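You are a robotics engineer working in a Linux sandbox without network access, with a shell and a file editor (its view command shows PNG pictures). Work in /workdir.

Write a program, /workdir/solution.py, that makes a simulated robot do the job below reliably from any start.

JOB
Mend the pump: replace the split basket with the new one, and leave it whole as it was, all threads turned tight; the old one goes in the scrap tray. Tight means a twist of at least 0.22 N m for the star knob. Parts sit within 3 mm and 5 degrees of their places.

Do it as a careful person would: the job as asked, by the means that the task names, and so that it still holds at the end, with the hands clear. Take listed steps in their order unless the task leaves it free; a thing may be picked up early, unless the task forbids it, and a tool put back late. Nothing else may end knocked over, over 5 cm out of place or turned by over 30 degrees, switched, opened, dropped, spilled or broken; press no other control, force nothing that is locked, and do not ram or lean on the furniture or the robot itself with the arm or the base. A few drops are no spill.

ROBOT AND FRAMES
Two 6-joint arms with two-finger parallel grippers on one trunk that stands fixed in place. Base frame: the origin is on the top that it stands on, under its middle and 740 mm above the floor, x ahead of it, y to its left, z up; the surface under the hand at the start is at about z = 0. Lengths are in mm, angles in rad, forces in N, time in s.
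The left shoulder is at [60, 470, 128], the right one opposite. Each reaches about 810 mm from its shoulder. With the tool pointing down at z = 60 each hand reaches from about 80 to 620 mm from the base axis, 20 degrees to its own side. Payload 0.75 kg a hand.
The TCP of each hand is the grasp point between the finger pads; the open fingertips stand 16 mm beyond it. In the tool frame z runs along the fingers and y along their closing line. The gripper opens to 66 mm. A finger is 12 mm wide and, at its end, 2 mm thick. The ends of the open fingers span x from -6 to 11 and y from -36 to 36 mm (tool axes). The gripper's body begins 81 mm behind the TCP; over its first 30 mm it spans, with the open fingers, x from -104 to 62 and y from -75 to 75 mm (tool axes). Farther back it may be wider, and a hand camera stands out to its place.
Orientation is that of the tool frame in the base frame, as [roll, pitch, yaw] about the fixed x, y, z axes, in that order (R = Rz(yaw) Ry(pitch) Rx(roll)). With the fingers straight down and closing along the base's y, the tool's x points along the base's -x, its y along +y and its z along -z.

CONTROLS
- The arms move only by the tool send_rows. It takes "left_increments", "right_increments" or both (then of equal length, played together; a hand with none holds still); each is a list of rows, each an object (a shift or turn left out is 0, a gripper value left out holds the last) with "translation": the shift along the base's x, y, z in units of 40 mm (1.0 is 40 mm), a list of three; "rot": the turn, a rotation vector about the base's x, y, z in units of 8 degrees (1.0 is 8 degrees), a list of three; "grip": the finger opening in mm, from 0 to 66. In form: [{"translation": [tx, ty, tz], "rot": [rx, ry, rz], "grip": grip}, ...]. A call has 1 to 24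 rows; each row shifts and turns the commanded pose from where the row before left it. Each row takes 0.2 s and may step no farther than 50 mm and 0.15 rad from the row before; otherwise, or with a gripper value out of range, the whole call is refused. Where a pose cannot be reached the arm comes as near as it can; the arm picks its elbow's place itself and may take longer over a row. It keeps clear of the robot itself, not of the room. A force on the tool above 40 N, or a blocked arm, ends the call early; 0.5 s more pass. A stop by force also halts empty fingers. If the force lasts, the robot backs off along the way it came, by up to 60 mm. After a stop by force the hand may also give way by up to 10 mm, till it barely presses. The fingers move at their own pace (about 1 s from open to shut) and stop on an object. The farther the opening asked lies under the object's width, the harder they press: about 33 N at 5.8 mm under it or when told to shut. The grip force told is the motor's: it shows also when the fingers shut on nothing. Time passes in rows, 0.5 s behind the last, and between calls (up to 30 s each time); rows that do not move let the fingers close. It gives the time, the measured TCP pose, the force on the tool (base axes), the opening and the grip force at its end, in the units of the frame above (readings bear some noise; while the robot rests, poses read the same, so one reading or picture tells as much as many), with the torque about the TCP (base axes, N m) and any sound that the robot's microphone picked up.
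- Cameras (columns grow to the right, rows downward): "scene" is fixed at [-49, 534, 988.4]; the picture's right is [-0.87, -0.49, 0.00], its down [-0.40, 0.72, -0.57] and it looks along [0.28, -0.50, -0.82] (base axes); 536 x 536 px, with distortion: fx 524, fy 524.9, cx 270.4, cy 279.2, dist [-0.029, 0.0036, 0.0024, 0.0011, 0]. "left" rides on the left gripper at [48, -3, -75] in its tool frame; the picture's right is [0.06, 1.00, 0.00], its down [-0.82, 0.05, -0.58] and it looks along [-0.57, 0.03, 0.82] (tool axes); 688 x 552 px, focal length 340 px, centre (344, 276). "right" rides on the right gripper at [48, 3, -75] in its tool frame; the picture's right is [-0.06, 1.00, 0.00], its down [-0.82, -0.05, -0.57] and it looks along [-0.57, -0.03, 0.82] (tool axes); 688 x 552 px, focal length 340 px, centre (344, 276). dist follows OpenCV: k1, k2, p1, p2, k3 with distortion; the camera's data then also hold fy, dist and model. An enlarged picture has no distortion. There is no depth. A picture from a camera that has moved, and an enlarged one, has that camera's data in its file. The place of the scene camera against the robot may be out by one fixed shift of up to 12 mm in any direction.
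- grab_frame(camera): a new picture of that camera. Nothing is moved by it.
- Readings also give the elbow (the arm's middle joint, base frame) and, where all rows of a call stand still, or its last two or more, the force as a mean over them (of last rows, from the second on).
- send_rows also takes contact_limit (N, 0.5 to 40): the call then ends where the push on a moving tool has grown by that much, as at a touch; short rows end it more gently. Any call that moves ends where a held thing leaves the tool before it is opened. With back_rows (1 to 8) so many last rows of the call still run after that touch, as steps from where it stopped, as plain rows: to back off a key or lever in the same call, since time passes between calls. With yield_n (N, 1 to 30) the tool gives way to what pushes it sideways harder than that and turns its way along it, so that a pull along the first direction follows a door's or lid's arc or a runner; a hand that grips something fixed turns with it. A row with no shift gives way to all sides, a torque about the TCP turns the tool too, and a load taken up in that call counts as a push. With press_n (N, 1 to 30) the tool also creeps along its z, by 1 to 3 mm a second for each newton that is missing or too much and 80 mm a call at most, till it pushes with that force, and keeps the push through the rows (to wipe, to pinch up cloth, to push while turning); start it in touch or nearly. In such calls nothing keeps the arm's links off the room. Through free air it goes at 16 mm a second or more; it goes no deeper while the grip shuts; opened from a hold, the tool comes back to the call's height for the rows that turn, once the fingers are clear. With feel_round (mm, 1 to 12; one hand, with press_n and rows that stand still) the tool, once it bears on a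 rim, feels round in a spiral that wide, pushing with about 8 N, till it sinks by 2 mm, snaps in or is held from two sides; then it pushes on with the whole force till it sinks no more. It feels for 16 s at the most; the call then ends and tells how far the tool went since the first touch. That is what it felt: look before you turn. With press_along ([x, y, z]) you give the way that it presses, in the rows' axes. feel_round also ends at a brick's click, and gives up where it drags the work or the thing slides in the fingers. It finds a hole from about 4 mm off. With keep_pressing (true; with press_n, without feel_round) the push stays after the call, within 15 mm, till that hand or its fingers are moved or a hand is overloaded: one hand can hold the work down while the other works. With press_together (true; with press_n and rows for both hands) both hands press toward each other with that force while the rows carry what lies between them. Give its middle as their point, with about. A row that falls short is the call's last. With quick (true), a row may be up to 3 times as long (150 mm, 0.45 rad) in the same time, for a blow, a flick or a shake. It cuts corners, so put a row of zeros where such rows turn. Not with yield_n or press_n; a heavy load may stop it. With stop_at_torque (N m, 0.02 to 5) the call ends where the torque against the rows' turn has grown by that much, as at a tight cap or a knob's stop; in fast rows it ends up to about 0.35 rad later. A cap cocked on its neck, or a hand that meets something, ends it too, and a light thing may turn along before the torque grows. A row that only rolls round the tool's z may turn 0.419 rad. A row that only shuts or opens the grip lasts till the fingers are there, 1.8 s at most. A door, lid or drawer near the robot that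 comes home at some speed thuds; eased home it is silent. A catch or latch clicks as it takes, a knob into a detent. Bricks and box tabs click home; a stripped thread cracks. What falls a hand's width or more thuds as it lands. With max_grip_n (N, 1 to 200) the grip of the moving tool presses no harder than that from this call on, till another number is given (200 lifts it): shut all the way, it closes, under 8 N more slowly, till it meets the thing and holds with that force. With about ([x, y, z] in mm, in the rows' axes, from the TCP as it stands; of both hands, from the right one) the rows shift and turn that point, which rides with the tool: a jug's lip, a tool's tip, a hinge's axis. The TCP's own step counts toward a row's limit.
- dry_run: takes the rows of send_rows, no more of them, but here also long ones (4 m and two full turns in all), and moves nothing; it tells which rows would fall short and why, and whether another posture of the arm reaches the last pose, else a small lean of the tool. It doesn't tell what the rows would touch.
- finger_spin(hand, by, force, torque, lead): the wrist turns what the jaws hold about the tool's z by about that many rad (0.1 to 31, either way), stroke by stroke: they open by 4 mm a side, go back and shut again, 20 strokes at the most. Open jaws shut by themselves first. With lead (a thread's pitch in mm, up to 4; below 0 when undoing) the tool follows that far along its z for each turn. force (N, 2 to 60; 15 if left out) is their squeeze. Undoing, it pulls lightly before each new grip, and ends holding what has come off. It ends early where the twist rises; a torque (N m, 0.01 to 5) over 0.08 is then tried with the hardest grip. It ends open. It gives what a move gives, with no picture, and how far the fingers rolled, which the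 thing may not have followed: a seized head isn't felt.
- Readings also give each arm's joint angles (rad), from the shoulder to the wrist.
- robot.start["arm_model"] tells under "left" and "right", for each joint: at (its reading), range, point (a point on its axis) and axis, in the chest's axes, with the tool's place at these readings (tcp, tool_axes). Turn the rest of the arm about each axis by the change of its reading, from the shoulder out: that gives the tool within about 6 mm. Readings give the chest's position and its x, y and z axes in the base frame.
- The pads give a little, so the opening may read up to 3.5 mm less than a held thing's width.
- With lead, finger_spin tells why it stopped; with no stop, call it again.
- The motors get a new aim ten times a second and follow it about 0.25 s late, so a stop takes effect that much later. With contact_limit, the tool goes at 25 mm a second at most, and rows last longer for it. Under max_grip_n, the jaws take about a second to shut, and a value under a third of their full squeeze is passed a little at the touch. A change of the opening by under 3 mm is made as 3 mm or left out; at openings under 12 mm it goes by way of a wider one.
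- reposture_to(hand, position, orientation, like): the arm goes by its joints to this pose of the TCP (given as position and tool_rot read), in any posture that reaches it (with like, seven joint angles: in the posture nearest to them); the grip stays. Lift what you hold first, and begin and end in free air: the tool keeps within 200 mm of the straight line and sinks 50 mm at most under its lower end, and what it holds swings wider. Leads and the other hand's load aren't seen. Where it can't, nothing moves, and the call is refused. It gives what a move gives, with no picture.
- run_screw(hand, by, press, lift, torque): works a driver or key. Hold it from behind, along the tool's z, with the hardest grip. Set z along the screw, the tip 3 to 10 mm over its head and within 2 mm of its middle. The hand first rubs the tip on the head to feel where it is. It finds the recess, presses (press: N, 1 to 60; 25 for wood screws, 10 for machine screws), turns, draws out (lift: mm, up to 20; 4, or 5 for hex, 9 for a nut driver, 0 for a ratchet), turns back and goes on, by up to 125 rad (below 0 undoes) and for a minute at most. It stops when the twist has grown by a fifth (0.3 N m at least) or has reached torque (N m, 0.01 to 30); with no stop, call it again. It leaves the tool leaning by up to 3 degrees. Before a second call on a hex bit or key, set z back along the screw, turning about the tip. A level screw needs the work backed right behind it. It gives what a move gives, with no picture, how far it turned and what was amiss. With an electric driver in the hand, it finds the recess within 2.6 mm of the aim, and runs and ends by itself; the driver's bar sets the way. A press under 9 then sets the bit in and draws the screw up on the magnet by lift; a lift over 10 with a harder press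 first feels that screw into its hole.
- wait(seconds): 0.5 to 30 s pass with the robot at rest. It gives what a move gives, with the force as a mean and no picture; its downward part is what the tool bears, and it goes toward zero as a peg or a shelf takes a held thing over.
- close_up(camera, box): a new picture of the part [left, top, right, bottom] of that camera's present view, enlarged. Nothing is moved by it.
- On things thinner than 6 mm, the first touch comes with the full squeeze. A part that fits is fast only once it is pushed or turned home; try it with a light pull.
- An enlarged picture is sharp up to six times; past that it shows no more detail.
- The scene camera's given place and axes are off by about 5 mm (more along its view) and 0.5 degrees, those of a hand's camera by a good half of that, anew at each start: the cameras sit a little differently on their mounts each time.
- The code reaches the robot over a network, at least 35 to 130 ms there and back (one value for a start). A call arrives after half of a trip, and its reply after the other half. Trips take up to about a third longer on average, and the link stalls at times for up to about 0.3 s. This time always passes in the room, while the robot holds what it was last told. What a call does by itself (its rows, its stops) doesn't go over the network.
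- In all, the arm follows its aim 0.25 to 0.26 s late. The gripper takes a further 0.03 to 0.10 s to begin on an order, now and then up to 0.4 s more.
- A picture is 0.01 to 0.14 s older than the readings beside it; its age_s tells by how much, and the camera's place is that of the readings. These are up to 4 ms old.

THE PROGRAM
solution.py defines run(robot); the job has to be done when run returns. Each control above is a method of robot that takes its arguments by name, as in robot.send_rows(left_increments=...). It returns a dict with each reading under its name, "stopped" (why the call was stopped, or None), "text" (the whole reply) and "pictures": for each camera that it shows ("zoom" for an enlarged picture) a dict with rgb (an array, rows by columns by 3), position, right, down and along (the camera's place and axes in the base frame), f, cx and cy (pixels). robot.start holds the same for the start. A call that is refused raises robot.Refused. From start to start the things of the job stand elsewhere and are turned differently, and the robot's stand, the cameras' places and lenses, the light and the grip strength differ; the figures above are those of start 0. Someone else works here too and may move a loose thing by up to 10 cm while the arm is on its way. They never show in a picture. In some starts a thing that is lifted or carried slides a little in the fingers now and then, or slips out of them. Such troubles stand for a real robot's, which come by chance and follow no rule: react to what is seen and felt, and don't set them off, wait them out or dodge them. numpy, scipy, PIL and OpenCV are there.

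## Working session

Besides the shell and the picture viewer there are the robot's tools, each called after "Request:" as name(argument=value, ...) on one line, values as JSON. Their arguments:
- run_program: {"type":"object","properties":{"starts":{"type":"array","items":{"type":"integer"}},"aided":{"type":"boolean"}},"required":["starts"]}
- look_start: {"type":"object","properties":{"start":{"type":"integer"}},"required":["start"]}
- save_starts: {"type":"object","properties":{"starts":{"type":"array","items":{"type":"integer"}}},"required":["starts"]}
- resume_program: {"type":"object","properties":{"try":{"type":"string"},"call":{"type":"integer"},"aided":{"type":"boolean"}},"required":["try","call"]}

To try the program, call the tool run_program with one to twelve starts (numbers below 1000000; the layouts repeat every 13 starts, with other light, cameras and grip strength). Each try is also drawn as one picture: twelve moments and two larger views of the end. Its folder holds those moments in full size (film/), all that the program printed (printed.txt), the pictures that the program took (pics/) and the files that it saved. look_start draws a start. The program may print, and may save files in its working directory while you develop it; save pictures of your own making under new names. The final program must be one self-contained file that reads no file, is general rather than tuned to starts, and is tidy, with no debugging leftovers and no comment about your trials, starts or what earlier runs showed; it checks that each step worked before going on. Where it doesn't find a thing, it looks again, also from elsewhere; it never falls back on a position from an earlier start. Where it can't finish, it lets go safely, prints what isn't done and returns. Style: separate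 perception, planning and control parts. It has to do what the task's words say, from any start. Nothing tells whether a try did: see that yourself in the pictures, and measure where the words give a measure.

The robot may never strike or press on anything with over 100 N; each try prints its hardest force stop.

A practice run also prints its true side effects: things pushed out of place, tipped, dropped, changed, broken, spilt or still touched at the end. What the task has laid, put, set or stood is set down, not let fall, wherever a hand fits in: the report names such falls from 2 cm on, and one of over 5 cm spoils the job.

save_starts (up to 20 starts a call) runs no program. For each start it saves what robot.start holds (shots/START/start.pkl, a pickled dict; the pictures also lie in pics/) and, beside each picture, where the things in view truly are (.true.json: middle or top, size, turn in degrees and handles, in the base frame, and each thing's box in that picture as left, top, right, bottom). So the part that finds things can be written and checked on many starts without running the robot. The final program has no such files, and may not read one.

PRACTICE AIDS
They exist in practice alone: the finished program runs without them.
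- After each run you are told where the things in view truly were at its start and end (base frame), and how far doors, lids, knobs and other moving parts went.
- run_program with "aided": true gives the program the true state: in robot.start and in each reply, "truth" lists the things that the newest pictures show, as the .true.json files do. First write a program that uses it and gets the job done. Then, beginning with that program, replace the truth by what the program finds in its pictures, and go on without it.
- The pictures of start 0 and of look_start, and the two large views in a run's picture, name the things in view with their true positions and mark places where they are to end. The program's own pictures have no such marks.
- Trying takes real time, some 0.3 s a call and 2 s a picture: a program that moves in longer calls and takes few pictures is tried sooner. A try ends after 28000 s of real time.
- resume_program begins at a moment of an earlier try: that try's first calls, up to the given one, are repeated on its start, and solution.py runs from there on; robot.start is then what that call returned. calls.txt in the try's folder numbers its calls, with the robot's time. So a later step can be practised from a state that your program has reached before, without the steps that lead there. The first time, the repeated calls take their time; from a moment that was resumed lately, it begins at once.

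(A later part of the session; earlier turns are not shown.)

```bash
cd /workdir && wc -l src/*.py dev/*.py && cat src/k_arm.py
```

```text
    90 src/a_geom.py
   150 src/b_shape.py
    75 src/c_parts.py
   210 src/d_view.py
    34 src/e_hand.py
    92 src/e_scan.py
    53 src/f_error.py
    50 src/f_world.py
    89 src/g_kin.py
   290 src/h_plan.py
   274 src/k_arm.py
   307 src/m_hand.py
   124 src/n_scout.py
    91 src/z_main.py
    54 dev/bundle.py
    28 dev/dbg.py
     4 dev/ed.py
     3 dev/env.py
    16 dev/fv.py
     1 dev/go.py
    27 dev/kin.py
     7 dev/ld.py
    32 dev/plansim.py
    17 dev/pm.py
     9 dev/raw.py
    21 dev/sysid.py
     9 dev/t1.py
     7 dev/t2.py
   124 dev/x.py
    43 dev/xlib.py
  2331 total


# =============================================================================
# Control: one arm
# =============================================================================


class Mishap(Exception):
    """Something went wrong that another try may put right."""


class Failure(Exception):
    """The job can't go on."""


class Friction:
    """Learns where each joint comes to rest against its aim.

    A Kalman filter for each joint: an offset, a sag under the arm's weight, and the
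    slack by which the joint trails its aim in the direction in which it last moved.
    """

    SIZE = np.array([1.2, 3.0, 2.0, 1.3, 1.5, 1.3]) / 1000   # scatter of a joint's stopping place, rad

    def __init__(self):
        self.state = np.array([[0, 0, 3], [4, 12, 19], [2, 3, 6], [0, 0, 3], [0, 0, 4], [0, 0, 3.5]]) / 1000
        self.doubt = np.array([np.diag((size * np.array([1.5, 1.5, 1.5])) ** 2) for size in self.SIZE])

    @staticmethod
    def terms(burden, way):
        return np.c_[np.ones(6), burden / 500, -way]

    def lag(self, burden, way):
        return (self.state * self.terms(burden, way)).sum(1)

    def learn(self, burden, way, miss, travel):
        """Take in by how much a move missed; after a long one the joints' swing has a part in that."""
        self.doubt[:, 0, 0] += self.SIZE ** 2 * (0.06 + 0.3 * min(travel, 1.0))
        self.doubt[:, 2, 2] += self.SIZE ** 2 * 0.02
        for joint in np.flatnonzero(way):
            terms = self.terms(burden, way)[joint]
            shared = self.doubt[joint] @ terms
            gain = shared / (terms @ shared + (self.SIZE[joint] * min(1 + 12 * travel, 6)) ** 2)
            self.state[joint] += gain * np.clip(miss[joint], -0.015, 0.015)
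            self.doubt[joint] -= np.outer(gain, shared)


class Arm:
    """Moves one arm in true poses, making up for its joints' friction and its pose error."""

    def __init__(self, robot, side):
        self.robot, self.side = robot, side
        self.chain = Chain(robot.start, side)
        self.error = HandError(self.chain)
        self.friction = Friction()
        self.reply = robot.start
        self.mount = inverse(self.read) @ View(robot.start["pictures"][side]).frame   # of the camera
        self.samples = [robot.start["pictures"][side]]
        self.aim = None     # the commanded pose, while it is known
        self.load = 0.0     # weight in the hand, N

    # --- readings ---

    def reading(self, name):
        return self.reply[f"{self.side}_{name}"]

    @property
    def read(self):
        return pose(self.reading("position"), Rotation.from_euler("xyz", self.reading("tool_rot")).as_matrix())

    @property
    def q(self):
        return self.chain.angles(self.read)

    @property
    def opening(self):
        return self.reading("gripper_width")

    @property
    def twist(self):
        """The torque that the hand exerts about its fingers' direction."""
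        return -float(self.read[:3, 2] @ self.reading("torque"))

    @property
    def tool(self):
        """The true pose of the tool, as well as it is known."""
        read = self.read
        return nudge(self.error.at(self.q, self.load), read[:3, 3]) @ read

    def to_read(self, tool):
        """What the motors read when the tool truly is at this pose."""
        read = tool
        for _ in range(3):
            error = self.error.at(self.chain.angles(read), self.load)
            read = pose(tool[:3, 3] - error[:3], rotation(-error[3:]) @ tool[:3, :3])
        return read

    # --- commands ---

    def send(self, steps, grip=None, **options):
        """Play pose steps as rows, after a row that sets the grip; tells whether a torque limit ended them."""
        rows = [{"translation": [float(v) for v in step[:3] / 40], "rot": [float(v) for v in step[3:] / (8 * DEG)]}
                for step in steps]
        if grip is not None:
            rows.insert(0, {"grip": float(grip)})
        for step in steps:
            self.aim = nudge(step, self.aim[:3, 3]) @ self.aim
        for first in range(0, len(rows), 24):
            self.reply = self.robot.send_rows(**{f"{self.side}_increments": rows[first:first + 24]}, **options)
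            stopped, short = self.reply["stopped"], any("out of reach" in key for key in self.reply)
            if stopped or short:
                self.aim = None
                if stopped and "stop_at_torque" in options and "torque" in stopped:
                    return True
                raise Mishap(stopped or f"the {self.side} arm fell short")
        return False

    def sync(self):
        """Give the arm an absolute aim where it is, if its commanded pose is not known."""
        if self.aim is None:
            self.aim = self.chain.tool(self.q - self.friction.lag(self.chain.burden(self.q), np.zeros(6)))
            angles = Rotation.from_matrix(self.aim[:3, :3]).as_euler("xyz")
            with suppress(self.robot.Refused):
                self.reply = self.robot.reposture_to(hand=self.side, position=self.aim[:3, 3].tolist(),
                                                     orientation=angles.tolist(), like=list(self.reading("joint angles")))

    def drive(self, postures, free=True):
        """Go through joint angles, one set a row, each joint's aim leading it by its slack.

        The lead is taken out at the end, or the joints would creep on. Their friction is
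        learnt from where they end, unless the way may not be free and they got stuck.
        """
        self.sync()
        begin = due = self.q
        aims, way = [], np.zeros(6)
        for wanted in postures:
            moves = np.abs(wanted - due) > 0.0006
            way, due = np.where(moves, np.sign(wanted - due), way), np.where(moves, wanted, due)
            aims.append(due - self.friction.lag(self.chain.burden(due), way))
        burden, before, steps = self.chain.burden(due), self.aim, []
        for aim in aims + aims[-1:] * 2 + [due - self.friction.lag(burden, np.zeros(6))]:
            after = self.chain.tool(self.chain.allowed(aim))
            step = difference(after, before)
            parts = math.ceil(max(length(step[:3]) / 48, length(step[3:]) / 0.145, 1e-9))
            steps += [step / parts] * parts
            before = after
        self.send(steps)
        miss = self.q - due
        if free and np.abs(miss).max() > 0.04:
            self.aim = None
        elif free or length(miss[1:3]) < 0.5 * length((due - begin)[1:3]):
            self.friction.learn(burden, way, miss, length((due - begin)[1:3]))

    @staticmethod
    def shares(change, pace):
        """How far along a move each row ends, with a soft start and stop."""
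        count = max(1, math.ceil(1.3 * max(length(change[:3]) / pace, length(change[3:]) / min(0.14, pace / 150))))
        shares = np.arange(1, count + 1) / count
        return shares - 0.05 * np.sin(TURN * shares)

    def glide(self, goal, pace=12.0, free=True):
        """Move the tool straight to a true pose, at most pace mm a row."""
        begin = self.read
        change = difference(self.to_read(goal), begin)
        self.drive([self.chain.angles(nudge(change * share, begin[:3, 3]) @ begin) for share in self.shares(change, pace)], free)

    def sweep(self, goals, pace=38.0):
        """Go by the joints through true poses."""
        postures = [self.q]
        for goal in goals:
            begin, end = postures[-1], self.chain.angles(self.to_read(goal))
            change = self.chain.jacobian((begin + end) / 2) @ (end - begin)
            postures += [begin + (end - begin) * share for share in self.shares(change, pace)]
        self.drive(postures[1:])

    def trim(self, goal, point=(0, 0, 0), free=True):
        """Make a small move to a true pose, with most care for a point of the tool.

        A big joint that has little to do stays put and the wrist makes up for it.
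        """
        q = self.q
        wanted = self.chain.angles(self.to_read(goal)) - q
        held = np.abs(wanted) < [0.003, 0.004, 0.003, 0, 0, 0]
        jacobian = self.chain.jacobian(q)
        jacobian[:3] += np.cross(jacobian[3:].T, goal[:3, :3] @ point).T
        jacobian *= np.array([1, 1, 0.3, 50, 50, 90])[:, None]
        change = np.zeros(6)
        change[~held] = np.linalg.lstsq(jacobian[:, ~held], jacobian @ wanted, rcond=0.02)[0]
        self.drive([q + change / 2, q + change], free)

    def is_at(self, goal, within, point=(0, 0, 0)):
        """Whether a point of the tool is within so many mm of its place sideways, and the rest near enough."""
        tool = self.tool
        miss, turn = transform(goal, point) - transform(tool, point), difference(goal, tool)[3:]
        return (length(miss[:2]) < within and abs(miss[2]) < within + 1.2
                and abs(turn[2]) < within / 90 and length(turn[:2]) < (0.6 + within / 2) * DEG)

    def settle(self, goal, within=1.0, point=(0, 0, 0), tries=6):
        """Creep up to a true pose."""
        for _ in range(tries):
            if self.is_at(goal, within, point):
                return
            if length(goal[:3, 3] - self.tool[:3, 3]) > 8:
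                self.glide(goal)
            else:
                self.trim(goal, point)

    def relax(self):
        """Stop pressing."""
        self.drive([self.q], free=False)

    def roll(self, angle, pace=0.41, **options):
        """Turn the wrist alone about the tool's z; tells whether a torque limit ended that."""
        self.sync()
        count = max(1, math.ceil(abs(angle) / pace))
        return self.send([np.r_[0, 0, 0, self.aim[:3, 2] * angle / count]] * count, **options)

    def grip(self, opening, force=200):
        self.send([], grip=opening, max_grip_n=force)
        return self.opening

    # --- camera ---

    def picture(self):
        return self.robot.grab_frame(camera=self.side)["pictures"][self.side]

    def view(self):
        """A new picture from the hand's camera, with the fingers masked out."""
        tool = self.tool
        view = View(self.picture(), tool @ self.mount)
        mask_fingers(view, tool, self.opening)
        return view

    def calibrate(self):
        """Find how the camera sits on the hand, with one more picture of the open fingers; tells whether that worked."""
        self.samples.append(self.picture())
        mount = camera_mount(self.samples, self.mount)
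        if mount is not None:
            self.mount = mount
        return mount is not None

    def match(self, view, shape, frame, drift, others=()):
        """Fit an upright shape in the hand's picture.

        drift (mm, degrees) is how far the thing may lie from frame on its level. Gives the
        fit and the covariances of the hand's error and of the drift, about the TCP.
        """
        pivot = self.tool[:3, 3]
        own = self.error.doubt(self.q, self.load) + spread(0.3, 0.3, 0.3, 0.1, 0.1, 0.1)
        lever = np.eye(6)
        lever[:3, 3:] = np.cross(np.eye(3), pivot - frame[:3, 3]).T
        loose = lever @ spread(drift[0], drift[0], 0, 0, 0, drift[1]) @ lever.T
        depth = max(80.0, view.project(transform(frame, shape.edges[:, :3].mean(0)))[1])
        radius = 1000 * math.sqrt(np.trace(own[3:, 3:])) + 1000 * math.sqrt(np.trace((own + loose)[:3, :3]) / 3) / depth
        return search_shape(view, shape, frame, 2 * own + loose, pivot, others, int(np.clip(radius, 9, 120))), own, loose

    def locate(self, view, shape, frame, drift, others=()):
        """The frame of an upright shape in the hand's picture, or None where it isn't within the drift.

        What is seen is shared between the thing's place and the hand's error, and the
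        view's own pose is corrected.
        """
        tool = self.tool
        fit, own, loose = self.match(view, shape, frame, drift, others)
        if not fit.is_good(0.55):
            return None
        noise = np.linalg.inv(fit.information / 3 + np.linalg.inv(100 * (own + loose))) + spread(0.15, 0.15, 0.15, 0.05, 0.05, 0.05)
        seen = difference(fit.frame @ inverse(frame) @ tool, tool)
        share = np.linalg.solve(own + loose + noise, seen)
        if seen @ share > 40:
            return None
        self.error.learn(self.q, self.load, difference(frame @ inverse(fit.frame) @ tool, self.read), noise + loose)
        view.frame = self.tool @ self.mount
        return levelled(nudge(loose @ share, tool[:3, 3]) @ frame, frame[2, 3])
```

```bash
cd /workdir && cat src/m_hand.py src/n_scout.py src/z_main.py
```

```text
# =============================================================================
# Control: what one hand does with its camera and its fingers
# =============================================================================

NUDGED, MOVED, GUESSED = (1.5, 0.5), (12.0, 5.0), (25.0, 6.0)   # how far a thing may be off: mm, degrees
FIRM, LIGHT, FAINT = 200, 8, 4                                  # grips, N
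SNUG, TIGHT = 0.14, 0.4                                         # twists on a knob, N m


def fit_part(view, kind, frame, doubt, pivot, others=(), radius=15):
    """Fit a part whose pose is roughly known; a knob may be turned any way."""
    turns = (0, -20, 20) if kind is STAR_KNOB else (0,)
    return best_of([search_shape(view, kind.shape, frame @ upright(0, 0, 0, turn * DEG), doubt, pivot, others, radius)
                    for turn in turns])


class Hand:
    def __init__(self, arm, world, planner):
        self.arm, self.side, self.world, self.planner = arm, arm.side, world, planner
        self.part = self.hold = None    # what is held, and its pose in the tool's frame

    # --- going ---

    def travel(self, goal):
        """Go to a pose, clear of everything."""
        points = hand_points(self.arm.opening)
        if self.part is not None:
            points = np.vstack([points, transform(self.hold, self.part.kind.shape.skin())])
        route = goal is not None and self.planner.route(self.side, self.arm.tool, goal, points, self.world.things() + ROBOT)
        if not route:
            raise Mishap(f"the {self.side} hand has no clear way")
        self.arm.sweep(route)

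    def rest(self, swing=0.0):
        goal = self.planner.rest_pose(self.side, swing)
        if length(difference(goal, self.arm.tool) * [1, 1, 1, 200, 200, 200]) > 45:
            self.travel(goal)

    def look_at(self, point, distance, turn=0.0):
        self.travel(self.planner.look_pose(self.side, point, distance, turn))
        return self.view()

    # --- seeing ---

    def view(self):
        """A new picture, from which the hold of a held part is corrected."""
        view = self.arm.view()
        if self.part is not None:
            self.see_hold(view)
        return view

    def see_hold(self, view):
        tool, kind = self.arm.tool, self.part.kind
        if self.arm.opening < kind.width - 6:
            raise Mishap(f"the {self.part.name} slipped out of the fingers")
        axes = np.kron(np.eye(2), tool[:3, :3])
        doubt = axes @ spread(3, 0.5, 3, 1, 4, 1) @ axes.T
        if kind is STAR_KNOB:
            doubt += spread(0, 0, 0, 0, 0, 12)
        fit = fit_part(view, kind, tool @ self.hold, doubt, transform(tool @ self.hold, UP * kind.handle), radius=30)
        if fit.is_good(0.5):
            self.hold = inverse(tool) @ fit.frame
        return fit.is_good(0.5)

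    def in_the_way(self, part=None):
        """What may hide a loose part, or else the pump, as (shape, frame) pairs."""
        things = self.world.loose() if part is None else self.world.things(part)
        held = [] if self.part is None else [(self.part.kind.shape, self.arm.tool @ self.hold)]
        return [(things, np.eye(4))] + held

    def see_pump(self, view, drifts=(NUDGED,), guess=None, but=None):
        """Correct the pump's place; tells whether the picture shows it."""
        for drift in drifts:
            frame = self.arm.locate(view, self.world.pump_shape(but), self.world.pump if guess is None else guess,
                                    drift, self.in_the_way())
            if frame is not None:
                self.world.pump = frame
                return True
        return False

    def see_loose(self, view, part, drift=MOVED, guess=None):
        """Correct the place of a part on the table; tells whether the picture shows it."""
        frame = self.arm.locate(view, part.kind.shape, part.frame if guess is None else guess, drift, self.in_the_way(part))
        if frame is not None:
            part.frame = frame
        return frame is not None

    def see_mount(self, view, part, doubt):
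        """Correct where a part sits on the pump; tells whether the picture shows it."""
        frame = self.world.frame_of(part)
        others = [(self.world.pump_shape(part), self.world.pump)]
        fit = fit_part(view, part.kind, frame, doubt, transform(frame, UP * part.kind.handle), others)
        if fit.is_good(0.55):
            part.mount = inverse(self.world.pump) @ fit.frame
        return fit.is_good(0.55)

    def see_closely(self, part):
        """Correct the place of a part that is under the hand."""
        view = self.view()
        if part.mount is None:
            seen = self.see_loose(view, part, (4.0, 2.0))
        else:
            self.see_pump(view)
            seen = self.see_mount(view, part, spread(1.5, 1.5, 1, 0.3, 0.3, 12 if part.kind is STAR_KNOB else 1))
        if not seen:
            raise Mishap(f"the {part.name} is not where it was")

    # --- taking ---

    def reach(self, part, hold):
        """Put the open fingers round a part; gives the tool's axes there."""
        arm, world, kind = self.arm, self.world, part.kind
        grasp = world.frame_of(part) @ inverse(hold)
        arm.grip(opening_for(kind))
        self.travel(backed(grasp))
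        self.see_closely(part)
        frame = world.frame_of(part)
        grasp = frame @ inverse(hold) if kind.flat else grasp_of(kind, frame, grasp[:3, :3])
        arm.settle(backed(grasp), 3.0, tries=2)
        arm.glide(grasp, 8)
        if arm.tool[2, 3] > grasp[2, 3] + 6:
            raise Mishap(f"the fingers met something at the {part.name}")
        arm.settle(grasp, 1.0, pad_of(kind), tries=4)
        return grasp[:3, :3]

    def clasp(self, part, force):
        """Shut the fingers on a part; gives the hold."""
        hold = inverse(self.arm.tool) @ self.world.frame_of(part)
        if abs(self.arm.grip(0, force) - part.kind.width) > 4.5:
            raise Mishap(f"the fingers missed the {part.name}")
        return shifted(hold, (0, -transform(hold, UP * part.kind.handle)[1], 0))

    def adopt(self, part, hold):
        self.part, self.hold, self.arm.load = part, hold, part.kind.weight
        part.frame = part.mount = None

    def lift(self, height, guarded):
        """Draw the held part straight up; where guarded, bit by bit, giving way if it is caught."""
        arm = self.arm
        start = arm.tool
        for rise in (7, 16, 28) if guarded else ():
            arm.glide(shifted(start, UP * rise), 5, free=False)
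            if arm.tool[2, 3] < start[2, 3] + rise - 9:
                arm.glide(start, 5, free=False)
                raise Mishap(f"the {self.part.name} is caught")
        arm.glide(shifted(start, UP * height), 10)

    def take(self, part, hold):
        on_pump = part.mount is not None
        axes = self.reach(part, hold)
        if on_pump and part.kind is STAR_KNOB:
            self.unscrew(part, axes)
        else:
            self.adopt(part, self.clasp(part, FIRM))
        self.lift(lift_for(part, on_pump), on_pump and part.kind is not STAR_KNOB)
        self.view()

    # --- putting ---

    def over(self, frame, height):
        """The tool pose that holds the part so high over frame."""
        return shifted(frame, UP * height) @ inverse(self.hold)

    def height_over(self, frame):
        return (self.arm.tool @ self.hold)[2, 3] - frame[2, 3]

    def lower(self, frame, beyond):
        """Lower the held part toward frame, and up to beyond mm past it, till it bears; gives its height over frame."""
        height = aim = self.height_over(frame)
        while aim > -beyond and height - aim < 4 + np.clip(height - 1, 0, 3):
            aim = min(aim, height + 2) - 3
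            self.arm.glide(self.over(frame, aim), 4, free=False)
            height = self.height_over(frame)
        return height

    def let_go(self):
        """Open the fingers; gives where the part was."""
        frame, kind = self.arm.tool @ self.hold, self.part.kind
        self.arm.relax()
        self.arm.grip(opening_for(kind))
        self.part, self.hold, self.arm.load = None, None, 0.0
        return frame

    def withdraw(self):
        self.arm.glide(backed(self.arm.tool))

    def set_down(self, frame):
        """Stand the held part on the table or in the tray."""
        part = self.part
        self.travel(self.over(frame, lift_for(part, False) + frame[2, 3]))
        self.view()
        self.arm.glide(self.over(frame, 12))
        if self.lower(frame, 22) > 10:
            raise Mishap(f"something is in the way of the {part.name}")
        part.frame = levelled(self.let_go(), frame[2, 3])
        self.withdraw()
        self.see_closely(part)

    def fit_on(self, frame):
        """Put the held part on the pump."""
        arm, world, part, kind = self.arm, self.world, self.part, self.part.kind
        mount = shifted(inverse(world.pump) @ frame, UP * THREAD * (kind is STAR_KNOB))
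        self.travel(self.over(world.pump @ mount, lift_for(part, True)))
        self.see_pump(self.view())
        for offset in ((0, 0), (0, 0), (1, 0), (-1, 0), (0, 1), (0, -1), (1, 1), (-1, -1), (1, -1), (-1, 1)):
            arm.settle(self.over(world.pump @ mount, self.height_over(world.pump @ mount)), 3.0, tries=1)
            arm.glide(self.over(world.pump @ mount, kind.entry + 5), 8)
            self.see_pump(self.view())
            frame = world.pump @ shifted(mount, np.r_[offset, 0] * 1.5 * kind.play)
            arm.settle(self.over(frame, kind.entry + 3), 0.7 * kind.play, self.hold[:3, 3])
            if self.lower(frame, 8) < min(4.0, 0.6 * kind.entry):
                break
        else:
            raise Mishap(f"the {part.name} does not go into its place")
        if kind is STAR_KNOB:
            self.screw(part, mount)
        else:
            self.let_go()
            part.mount = mount
        self.withdraw()

    # --- knobs ---

    def regrip(self, knob, axes, roll, look):
        """Let go of a knob and bring the open fingers round to a roll from axes."""
        arm = self.arm
        arm.roll(roll - bearing(axes.T @ arm.tool[:3, 0]), grip=opening_for(STAR_KNOB))
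        if look:
            self.centre_on(knob)
        arm.settle(grasp_of(STAR_KNOB, self.world.frame_of(knob), axes @ turn_z(roll)), 1.3, tries=2)

    def centre_on(self, knob):
        """Correct a knob's place from between the fingers; its height only where the count of its turns is clearly wrong."""
        height = knob.mount[2, 3]
        if not self.see_mount(self.view(), knob, spread(1.5, 1.5, 2, 0.1, 0.1, 12)):
            raise Mishap("the star knob is not where it was")
        if length(knob.mount[:2, 3] - knob.seat[:2, 3]) > 4:
            raise Mishap("the pump has shifted")
        if abs(knob.mount[2, 3] - height) < 2.5:
            knob.mount = levelled(knob.mount, height)

    def stroke(self, knob, angle, force):
        """Grip a knob and turn it by angle, clockwise from above."""
        self.arm.roll(angle, grip=0, max_grip_n=force)
        if abs(self.arm.opening - STAR_KNOB.width) > 4.5:
            raise Mishap("the fingers missed the star knob")
        height = np.clip(knob.mount[2, 3] - angle * PITCH / TURN, KNOB_Z, KNOB_Z + THREAD)
        knob.mount = levelled(knob.mount @ upright(0, 0, 0, -angle), height)

    def unscrew(self, knob, axes):
        """Turn a knob off its stud; ends holding it."""
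        swing = swing_for(axes)
        due, turned, looked = (KNOB_Z + THREAD - knob.mount[2, 3]) / PITCH * TURN * 1.05 + 1.5, 0.0, 0.0
        while turned < 2.5 * THREAD / PITCH * TURN:
            look = turned - looked > 1.5 * TURN
            looked = turned if look else looked
            self.regrip(knob, axes, swing, look)
            last = turned + swing >= due
            self.stroke(knob, -swing if last else -2 * swing, 20 if turned < 2 else LIGHT)
            turned += swing if last else 2 * swing
            if last and self.comes_off(knob):
                return
            due += 0.7 * TURN * last
        raise Mishap("the star knob does not come off")

    def comes_off(self, knob):
        """Draw a knob up with a grip too faint to lift the pump; tells whether it has come along."""
        arm, mount = self.arm, knob.mount
        start = arm.tool
        self.adopt(knob, self.clasp(knob, FAINT))
        arm.glide(shifted(start, UP * 8), 4, free=False)
        if self.see_hold(arm.view()) and self.height_over(self.world.pump @ mount) > 4.5:
            arm.grip(0, FIRM)
            return True
        arm.glide(start, 4, free=False)
        self.let_go()
        knob.mount = mount
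        return False

    def screw(self, knob, mount):
        """Turn the held knob, which sits on its stud, down the thread and tighten it."""
        arm = self.arm
        axes = arm.tool[:3, :3]
        swing, turned, looked = swing_for(axes), 0.0, 0.0
        arm.roll(-swing, grip=0, max_grip_n=LIGHT)
        knob.mount, self.part, arm.load = mount, None, 0.0
        while turned < 1.6 * THREAD / PITCH * TURN:
            self.stroke(knob, 2 * swing, LIGHT)
            turned += 2 * swing
            if arm.twist > SNUG:
                return self.tighten(knob, axes, swing)
            look = turned - looked > 1.5 * TURN
            looked = turned if look else looked
            self.regrip(knob, axes, -swing, look)
        raise Mishap("the star knob does not take on its thread")

    def tighten(self, knob, axes, swing):
        arm = self.arm
        self.regrip(knob, axes, -min(swing, 0.5), True)
        arm.grip(0, FIRM)
        for _ in range(40):
            arm.roll(0.025)
            if arm.twist > TIGHT:
                break
        arm.grip(opening_for(STAR_KNOB))


# =============================================================================
# Control: finding things
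# =============================================================================


class Scout:
    """Finds things: any camera may guess where one is, a hand's camera makes sure."""

    MIDDLE = np.array([200.0, 0.0, 0.0])

    def __init__(self, robot, world, hands):
        self.robot, self.world, self.hands = robot, world, hands
        self.shift = np.zeros(3)    # of the scene camera from its given place

    def engage(self, side):
        """A hand, once the other one is out of its way."""
        for other in self.hands.values():
            if other.side != side:
                other.rest()
        return self.hands[side]

    def nearest(self, point):
        return min(self.hands, key=lambda side: length(point - self.hands[side].arm.chain.shoulder))

    def overview(self):
        """A new picture from the scene camera, with the arms masked out."""
        view = View(self.robot.grab_frame(camera="scene")["pictures"]["scene"])
        view.frame = shifted(view.frame, self.shift)
        for hand in self.hands.values():
            _, joints, tool = hand.arm.chain.links(hand.arm.q)
            view.block(joints[1:3], 45)
            view.block(joints[2:4], 45)
            view.block(transform(tool, hand_points(OPEN)))
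        return view

    def views(self, near):
        """Pictures to search in, each with the middle and half the side of the area that it is good for."""
        if near is not None:
            with suppress(Mishap):
                yield self.engage(self.nearest(near)).look_at(near * (1, 1, 0), 400), near * (1, 1, 0), 160
        for hand in self.hands.values():
            hand.rest()
        yield self.overview(), self.MIDDLE, 520
        for swing in (40, 0, 75):
            for side in self.hands:
                hand = self.engage(side)
                hand.rest(swing * DEG)
                view = hand.view()
                yield view, (view.eye + 350 * view.frame[:3, 2]) * (1, 1, 0), 300
            yield self.overview(), self.MIDDLE, 520

    def guesses(self, shape, period, near, taken=()):
        """Frames at which a shape seems to stand, away from the taken ones, as long as there are views."""
        for view, centre, half in self.views(near):
            frames = [frame for frame in scan(view, shape, period, centre, half)
                      if all(length((frame - other)[:2, 3]) > 35 for other in taken)]
            fits = [search_shape(view, shape, frame, spread(6, 6, 6, 1, 1, 3), radius=9) for frame in frames]
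            for fit in sorted(fits, key=lambda fit: -fit.support * min(fit.count, 60))[:2]:
                if fit.is_good(0.35, 16):
                    yield levelled(fit.frame, 0.0)

    def find_pump(self, side=None):
        """Make sure of the pump's place, with the given hand if the pump is still there."""
        world = self.world
        if side is not None:
            hand = self.engage(side)
            if hand.see_pump(hand.look_at(transform(world.pump, UP * 200), 260), (NUDGED, MOVED)):
                return
        for guess in self.guesses(world.pump_shape(), TURN, None if side is None else world.pump[:3, 3]):
            hand = self.engage(self.nearest(guess[:3, 3]))
            with suppress(Mishap):
                if hand.see_pump(hand.look_at(transform(guess, UP * 200), 290), (GUESSED,), guess):
                    return
        raise Failure("the pump is nowhere to be seen")

    def find(self, part, side=None):
        """Make sure of the place of a part on the table."""
        def shows(side, guess, drift):
            hand, top = self.engage(side), part.kind.shape.edges[:, 2].max()
            with suppress(Mishap):
                return hand.see_loose(hand.look_at(transform(guess, UP * top), 280), part, drift, guess)

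        last = part.frame
        if last is not None and shows(side or self.nearest(last[:3, 3]), last, MOVED):
            return
        twins = [self.world.frame_of(other) for other in self.world.parts if other.kind is part.kind and other is not part]
        for guess in self.guesses(part.kind.shape, part.kind.period, None if last is None else last[:3, 3],
                                  [frame for frame in twins if frame is not None]):
            if shows(self.nearest(guess[:3, 3]), guess, GUESSED):
                return
        raise Failure(f"the {part.name} is nowhere to be seen")

    @staticmethod
    def calibrate(hand):
        for swing in (20, 0, 50):
            hand.rest(swing * DEG)
            if hand.arm.calibrate():
                return
        raise Failure(f"the {hand.side} camera does not show its fingers")

    def survey(self):
        """Find the pump, the new basket and the tray, and map the bare table."""
        world = self.world
        for side in self.hands:
            self.calibrate(self.engage(side))
        self.find_pump()
        self.find_pump(max(self.hands, key=lambda side: side != self.nearest(world.pump[:3, 3])))
        for hand in self.hands.values():
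            hand.rest()
        view = self.overview()
        fit = search_shape(view, world.pump_shape(), world.pump, spread(20, 20, 0.1, 0.01, 0.01, 0.01), radius=24)
        if fit.is_good(0.4):
            self.shift = (world.pump - fit.frame)[:3, 3]
            view.frame = shifted(view.frame, self.shift)
        self.find(world.new)
        self.find(world.tray)
        world.table.observe(view, world.things(), world.things() + ROBOT)
        for side in self.hands:
            hand = self.engage(side)
            for swing in (45, 0):
                hand.rest(swing * DEG)
                world.table.observe(hand.view(), world.things(), world.things() + ROBOT)


# =============================================================================
# Control: the job
# =============================================================================


class Job:
    def __init__(self, robot):
        self.world = world = World()
        arms = [Arm(robot, side) for side in ("left", "right")]
        self.planner = Planner(world, {arm.side: arm.chain for arm in arms})
        self.hands = {arm.side: Hand(arm, world, self.planner) for arm in arms}
        self.scout = Scout(robot, world, self.hands)
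        self.steps = ([(part, ANYWHERE) for part in world.knobs + [world.bar, world.lid]] + [(world.old, TRAY_PLACE)]
                      + [(part, SEAT) for part in [world.new, world.lid, world.bar] + world.knobs])

    def run(self):
        self.prepare()
        while self.steps:
            self.bring(*self.steps[0])
            self.steps.pop(0)
        for hand in self.hands.values():
            hand.rest()

    def prepare(self):
        self.scout.survey()
        if not self.planner.keep_berths([self.world.lid, self.world.bar] + self.world.knobs):
            raise Failure("there is no room on the table for the parts")

    def bring(self, part, goal):
        for _ in range(6):
            try:
                if self.carry(part, goal):
                    return
            except Mishap as mishap:
                self.recover(mishap)
        raise Failure(f"the {part.name} could not be brought to the {goal}")

    def plan(self, part, goal):
        way = self.planner.carry(part, goal)
        if way is None:
            raise Failure(f"no hand can bring the {part.name} to the {goal}")
        return way

    def carry(self, part, goal):
        """Take a part to its goal, or a stage toward it; tells whether it is there."""
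        world, scout = self.world, self.scout
        side = self.plan(part, goal).side
        if goal == TRAY_PLACE:
            scout.find(world.tray)
        if goal == SEAT or part.mount is not None:
            scout.find_pump(side)
        if part.mount is None:
            scout.find(part, side)
        way = self.plan(part, goal)
        hand = scout.engage(way.side)
        hand.take(part, way.hold)
        if way.relay is not None:
            hand.set_down(way.relay)
            return False
        places = self.planner.places(hand.side, part, hand.hold, goal)
        if not places:
            raise Mishap(f"the {part.name} sits badly in the fingers")
        if goal != SEAT:
            hand.set_down(places[0][1])
            return True
        hand.fit_on(places[0][1])
        part.berth = None
        return self.is_seated(hand, part)

    def is_seated(self, hand, part):
        """Look at how a part sits on the pump."""
        world = self.world
        view = hand.look_at(transform(world.frame_of(part), UP * part.kind.handle), 200)
        hand.see_pump(view, but=part)
        if not hand.see_mount(view, part, spread(3, 3, 4, 3, 3, 4)):
            raise Mishap(f"the {part.name} is not on the pump")
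        miss = difference(part.mount, part.seat)
        turn = wrap(yaw_of(part.mount) - yaw_of(part.seat), part.kind.period) if part.kind.flat else 0.0
        if length(miss[:2]) > 4.5 or abs(miss[2]) > 2.8 or max(lean_of(part.mount), abs(turn)) > 4 * DEG:
            return False
        part.mount = levelled(part.mount, part.seat[2, 3])
        return True

    def recover(self, mishap):
        raise Failure(str(mishap))


def run(robot):
    Job(robot).run()
```

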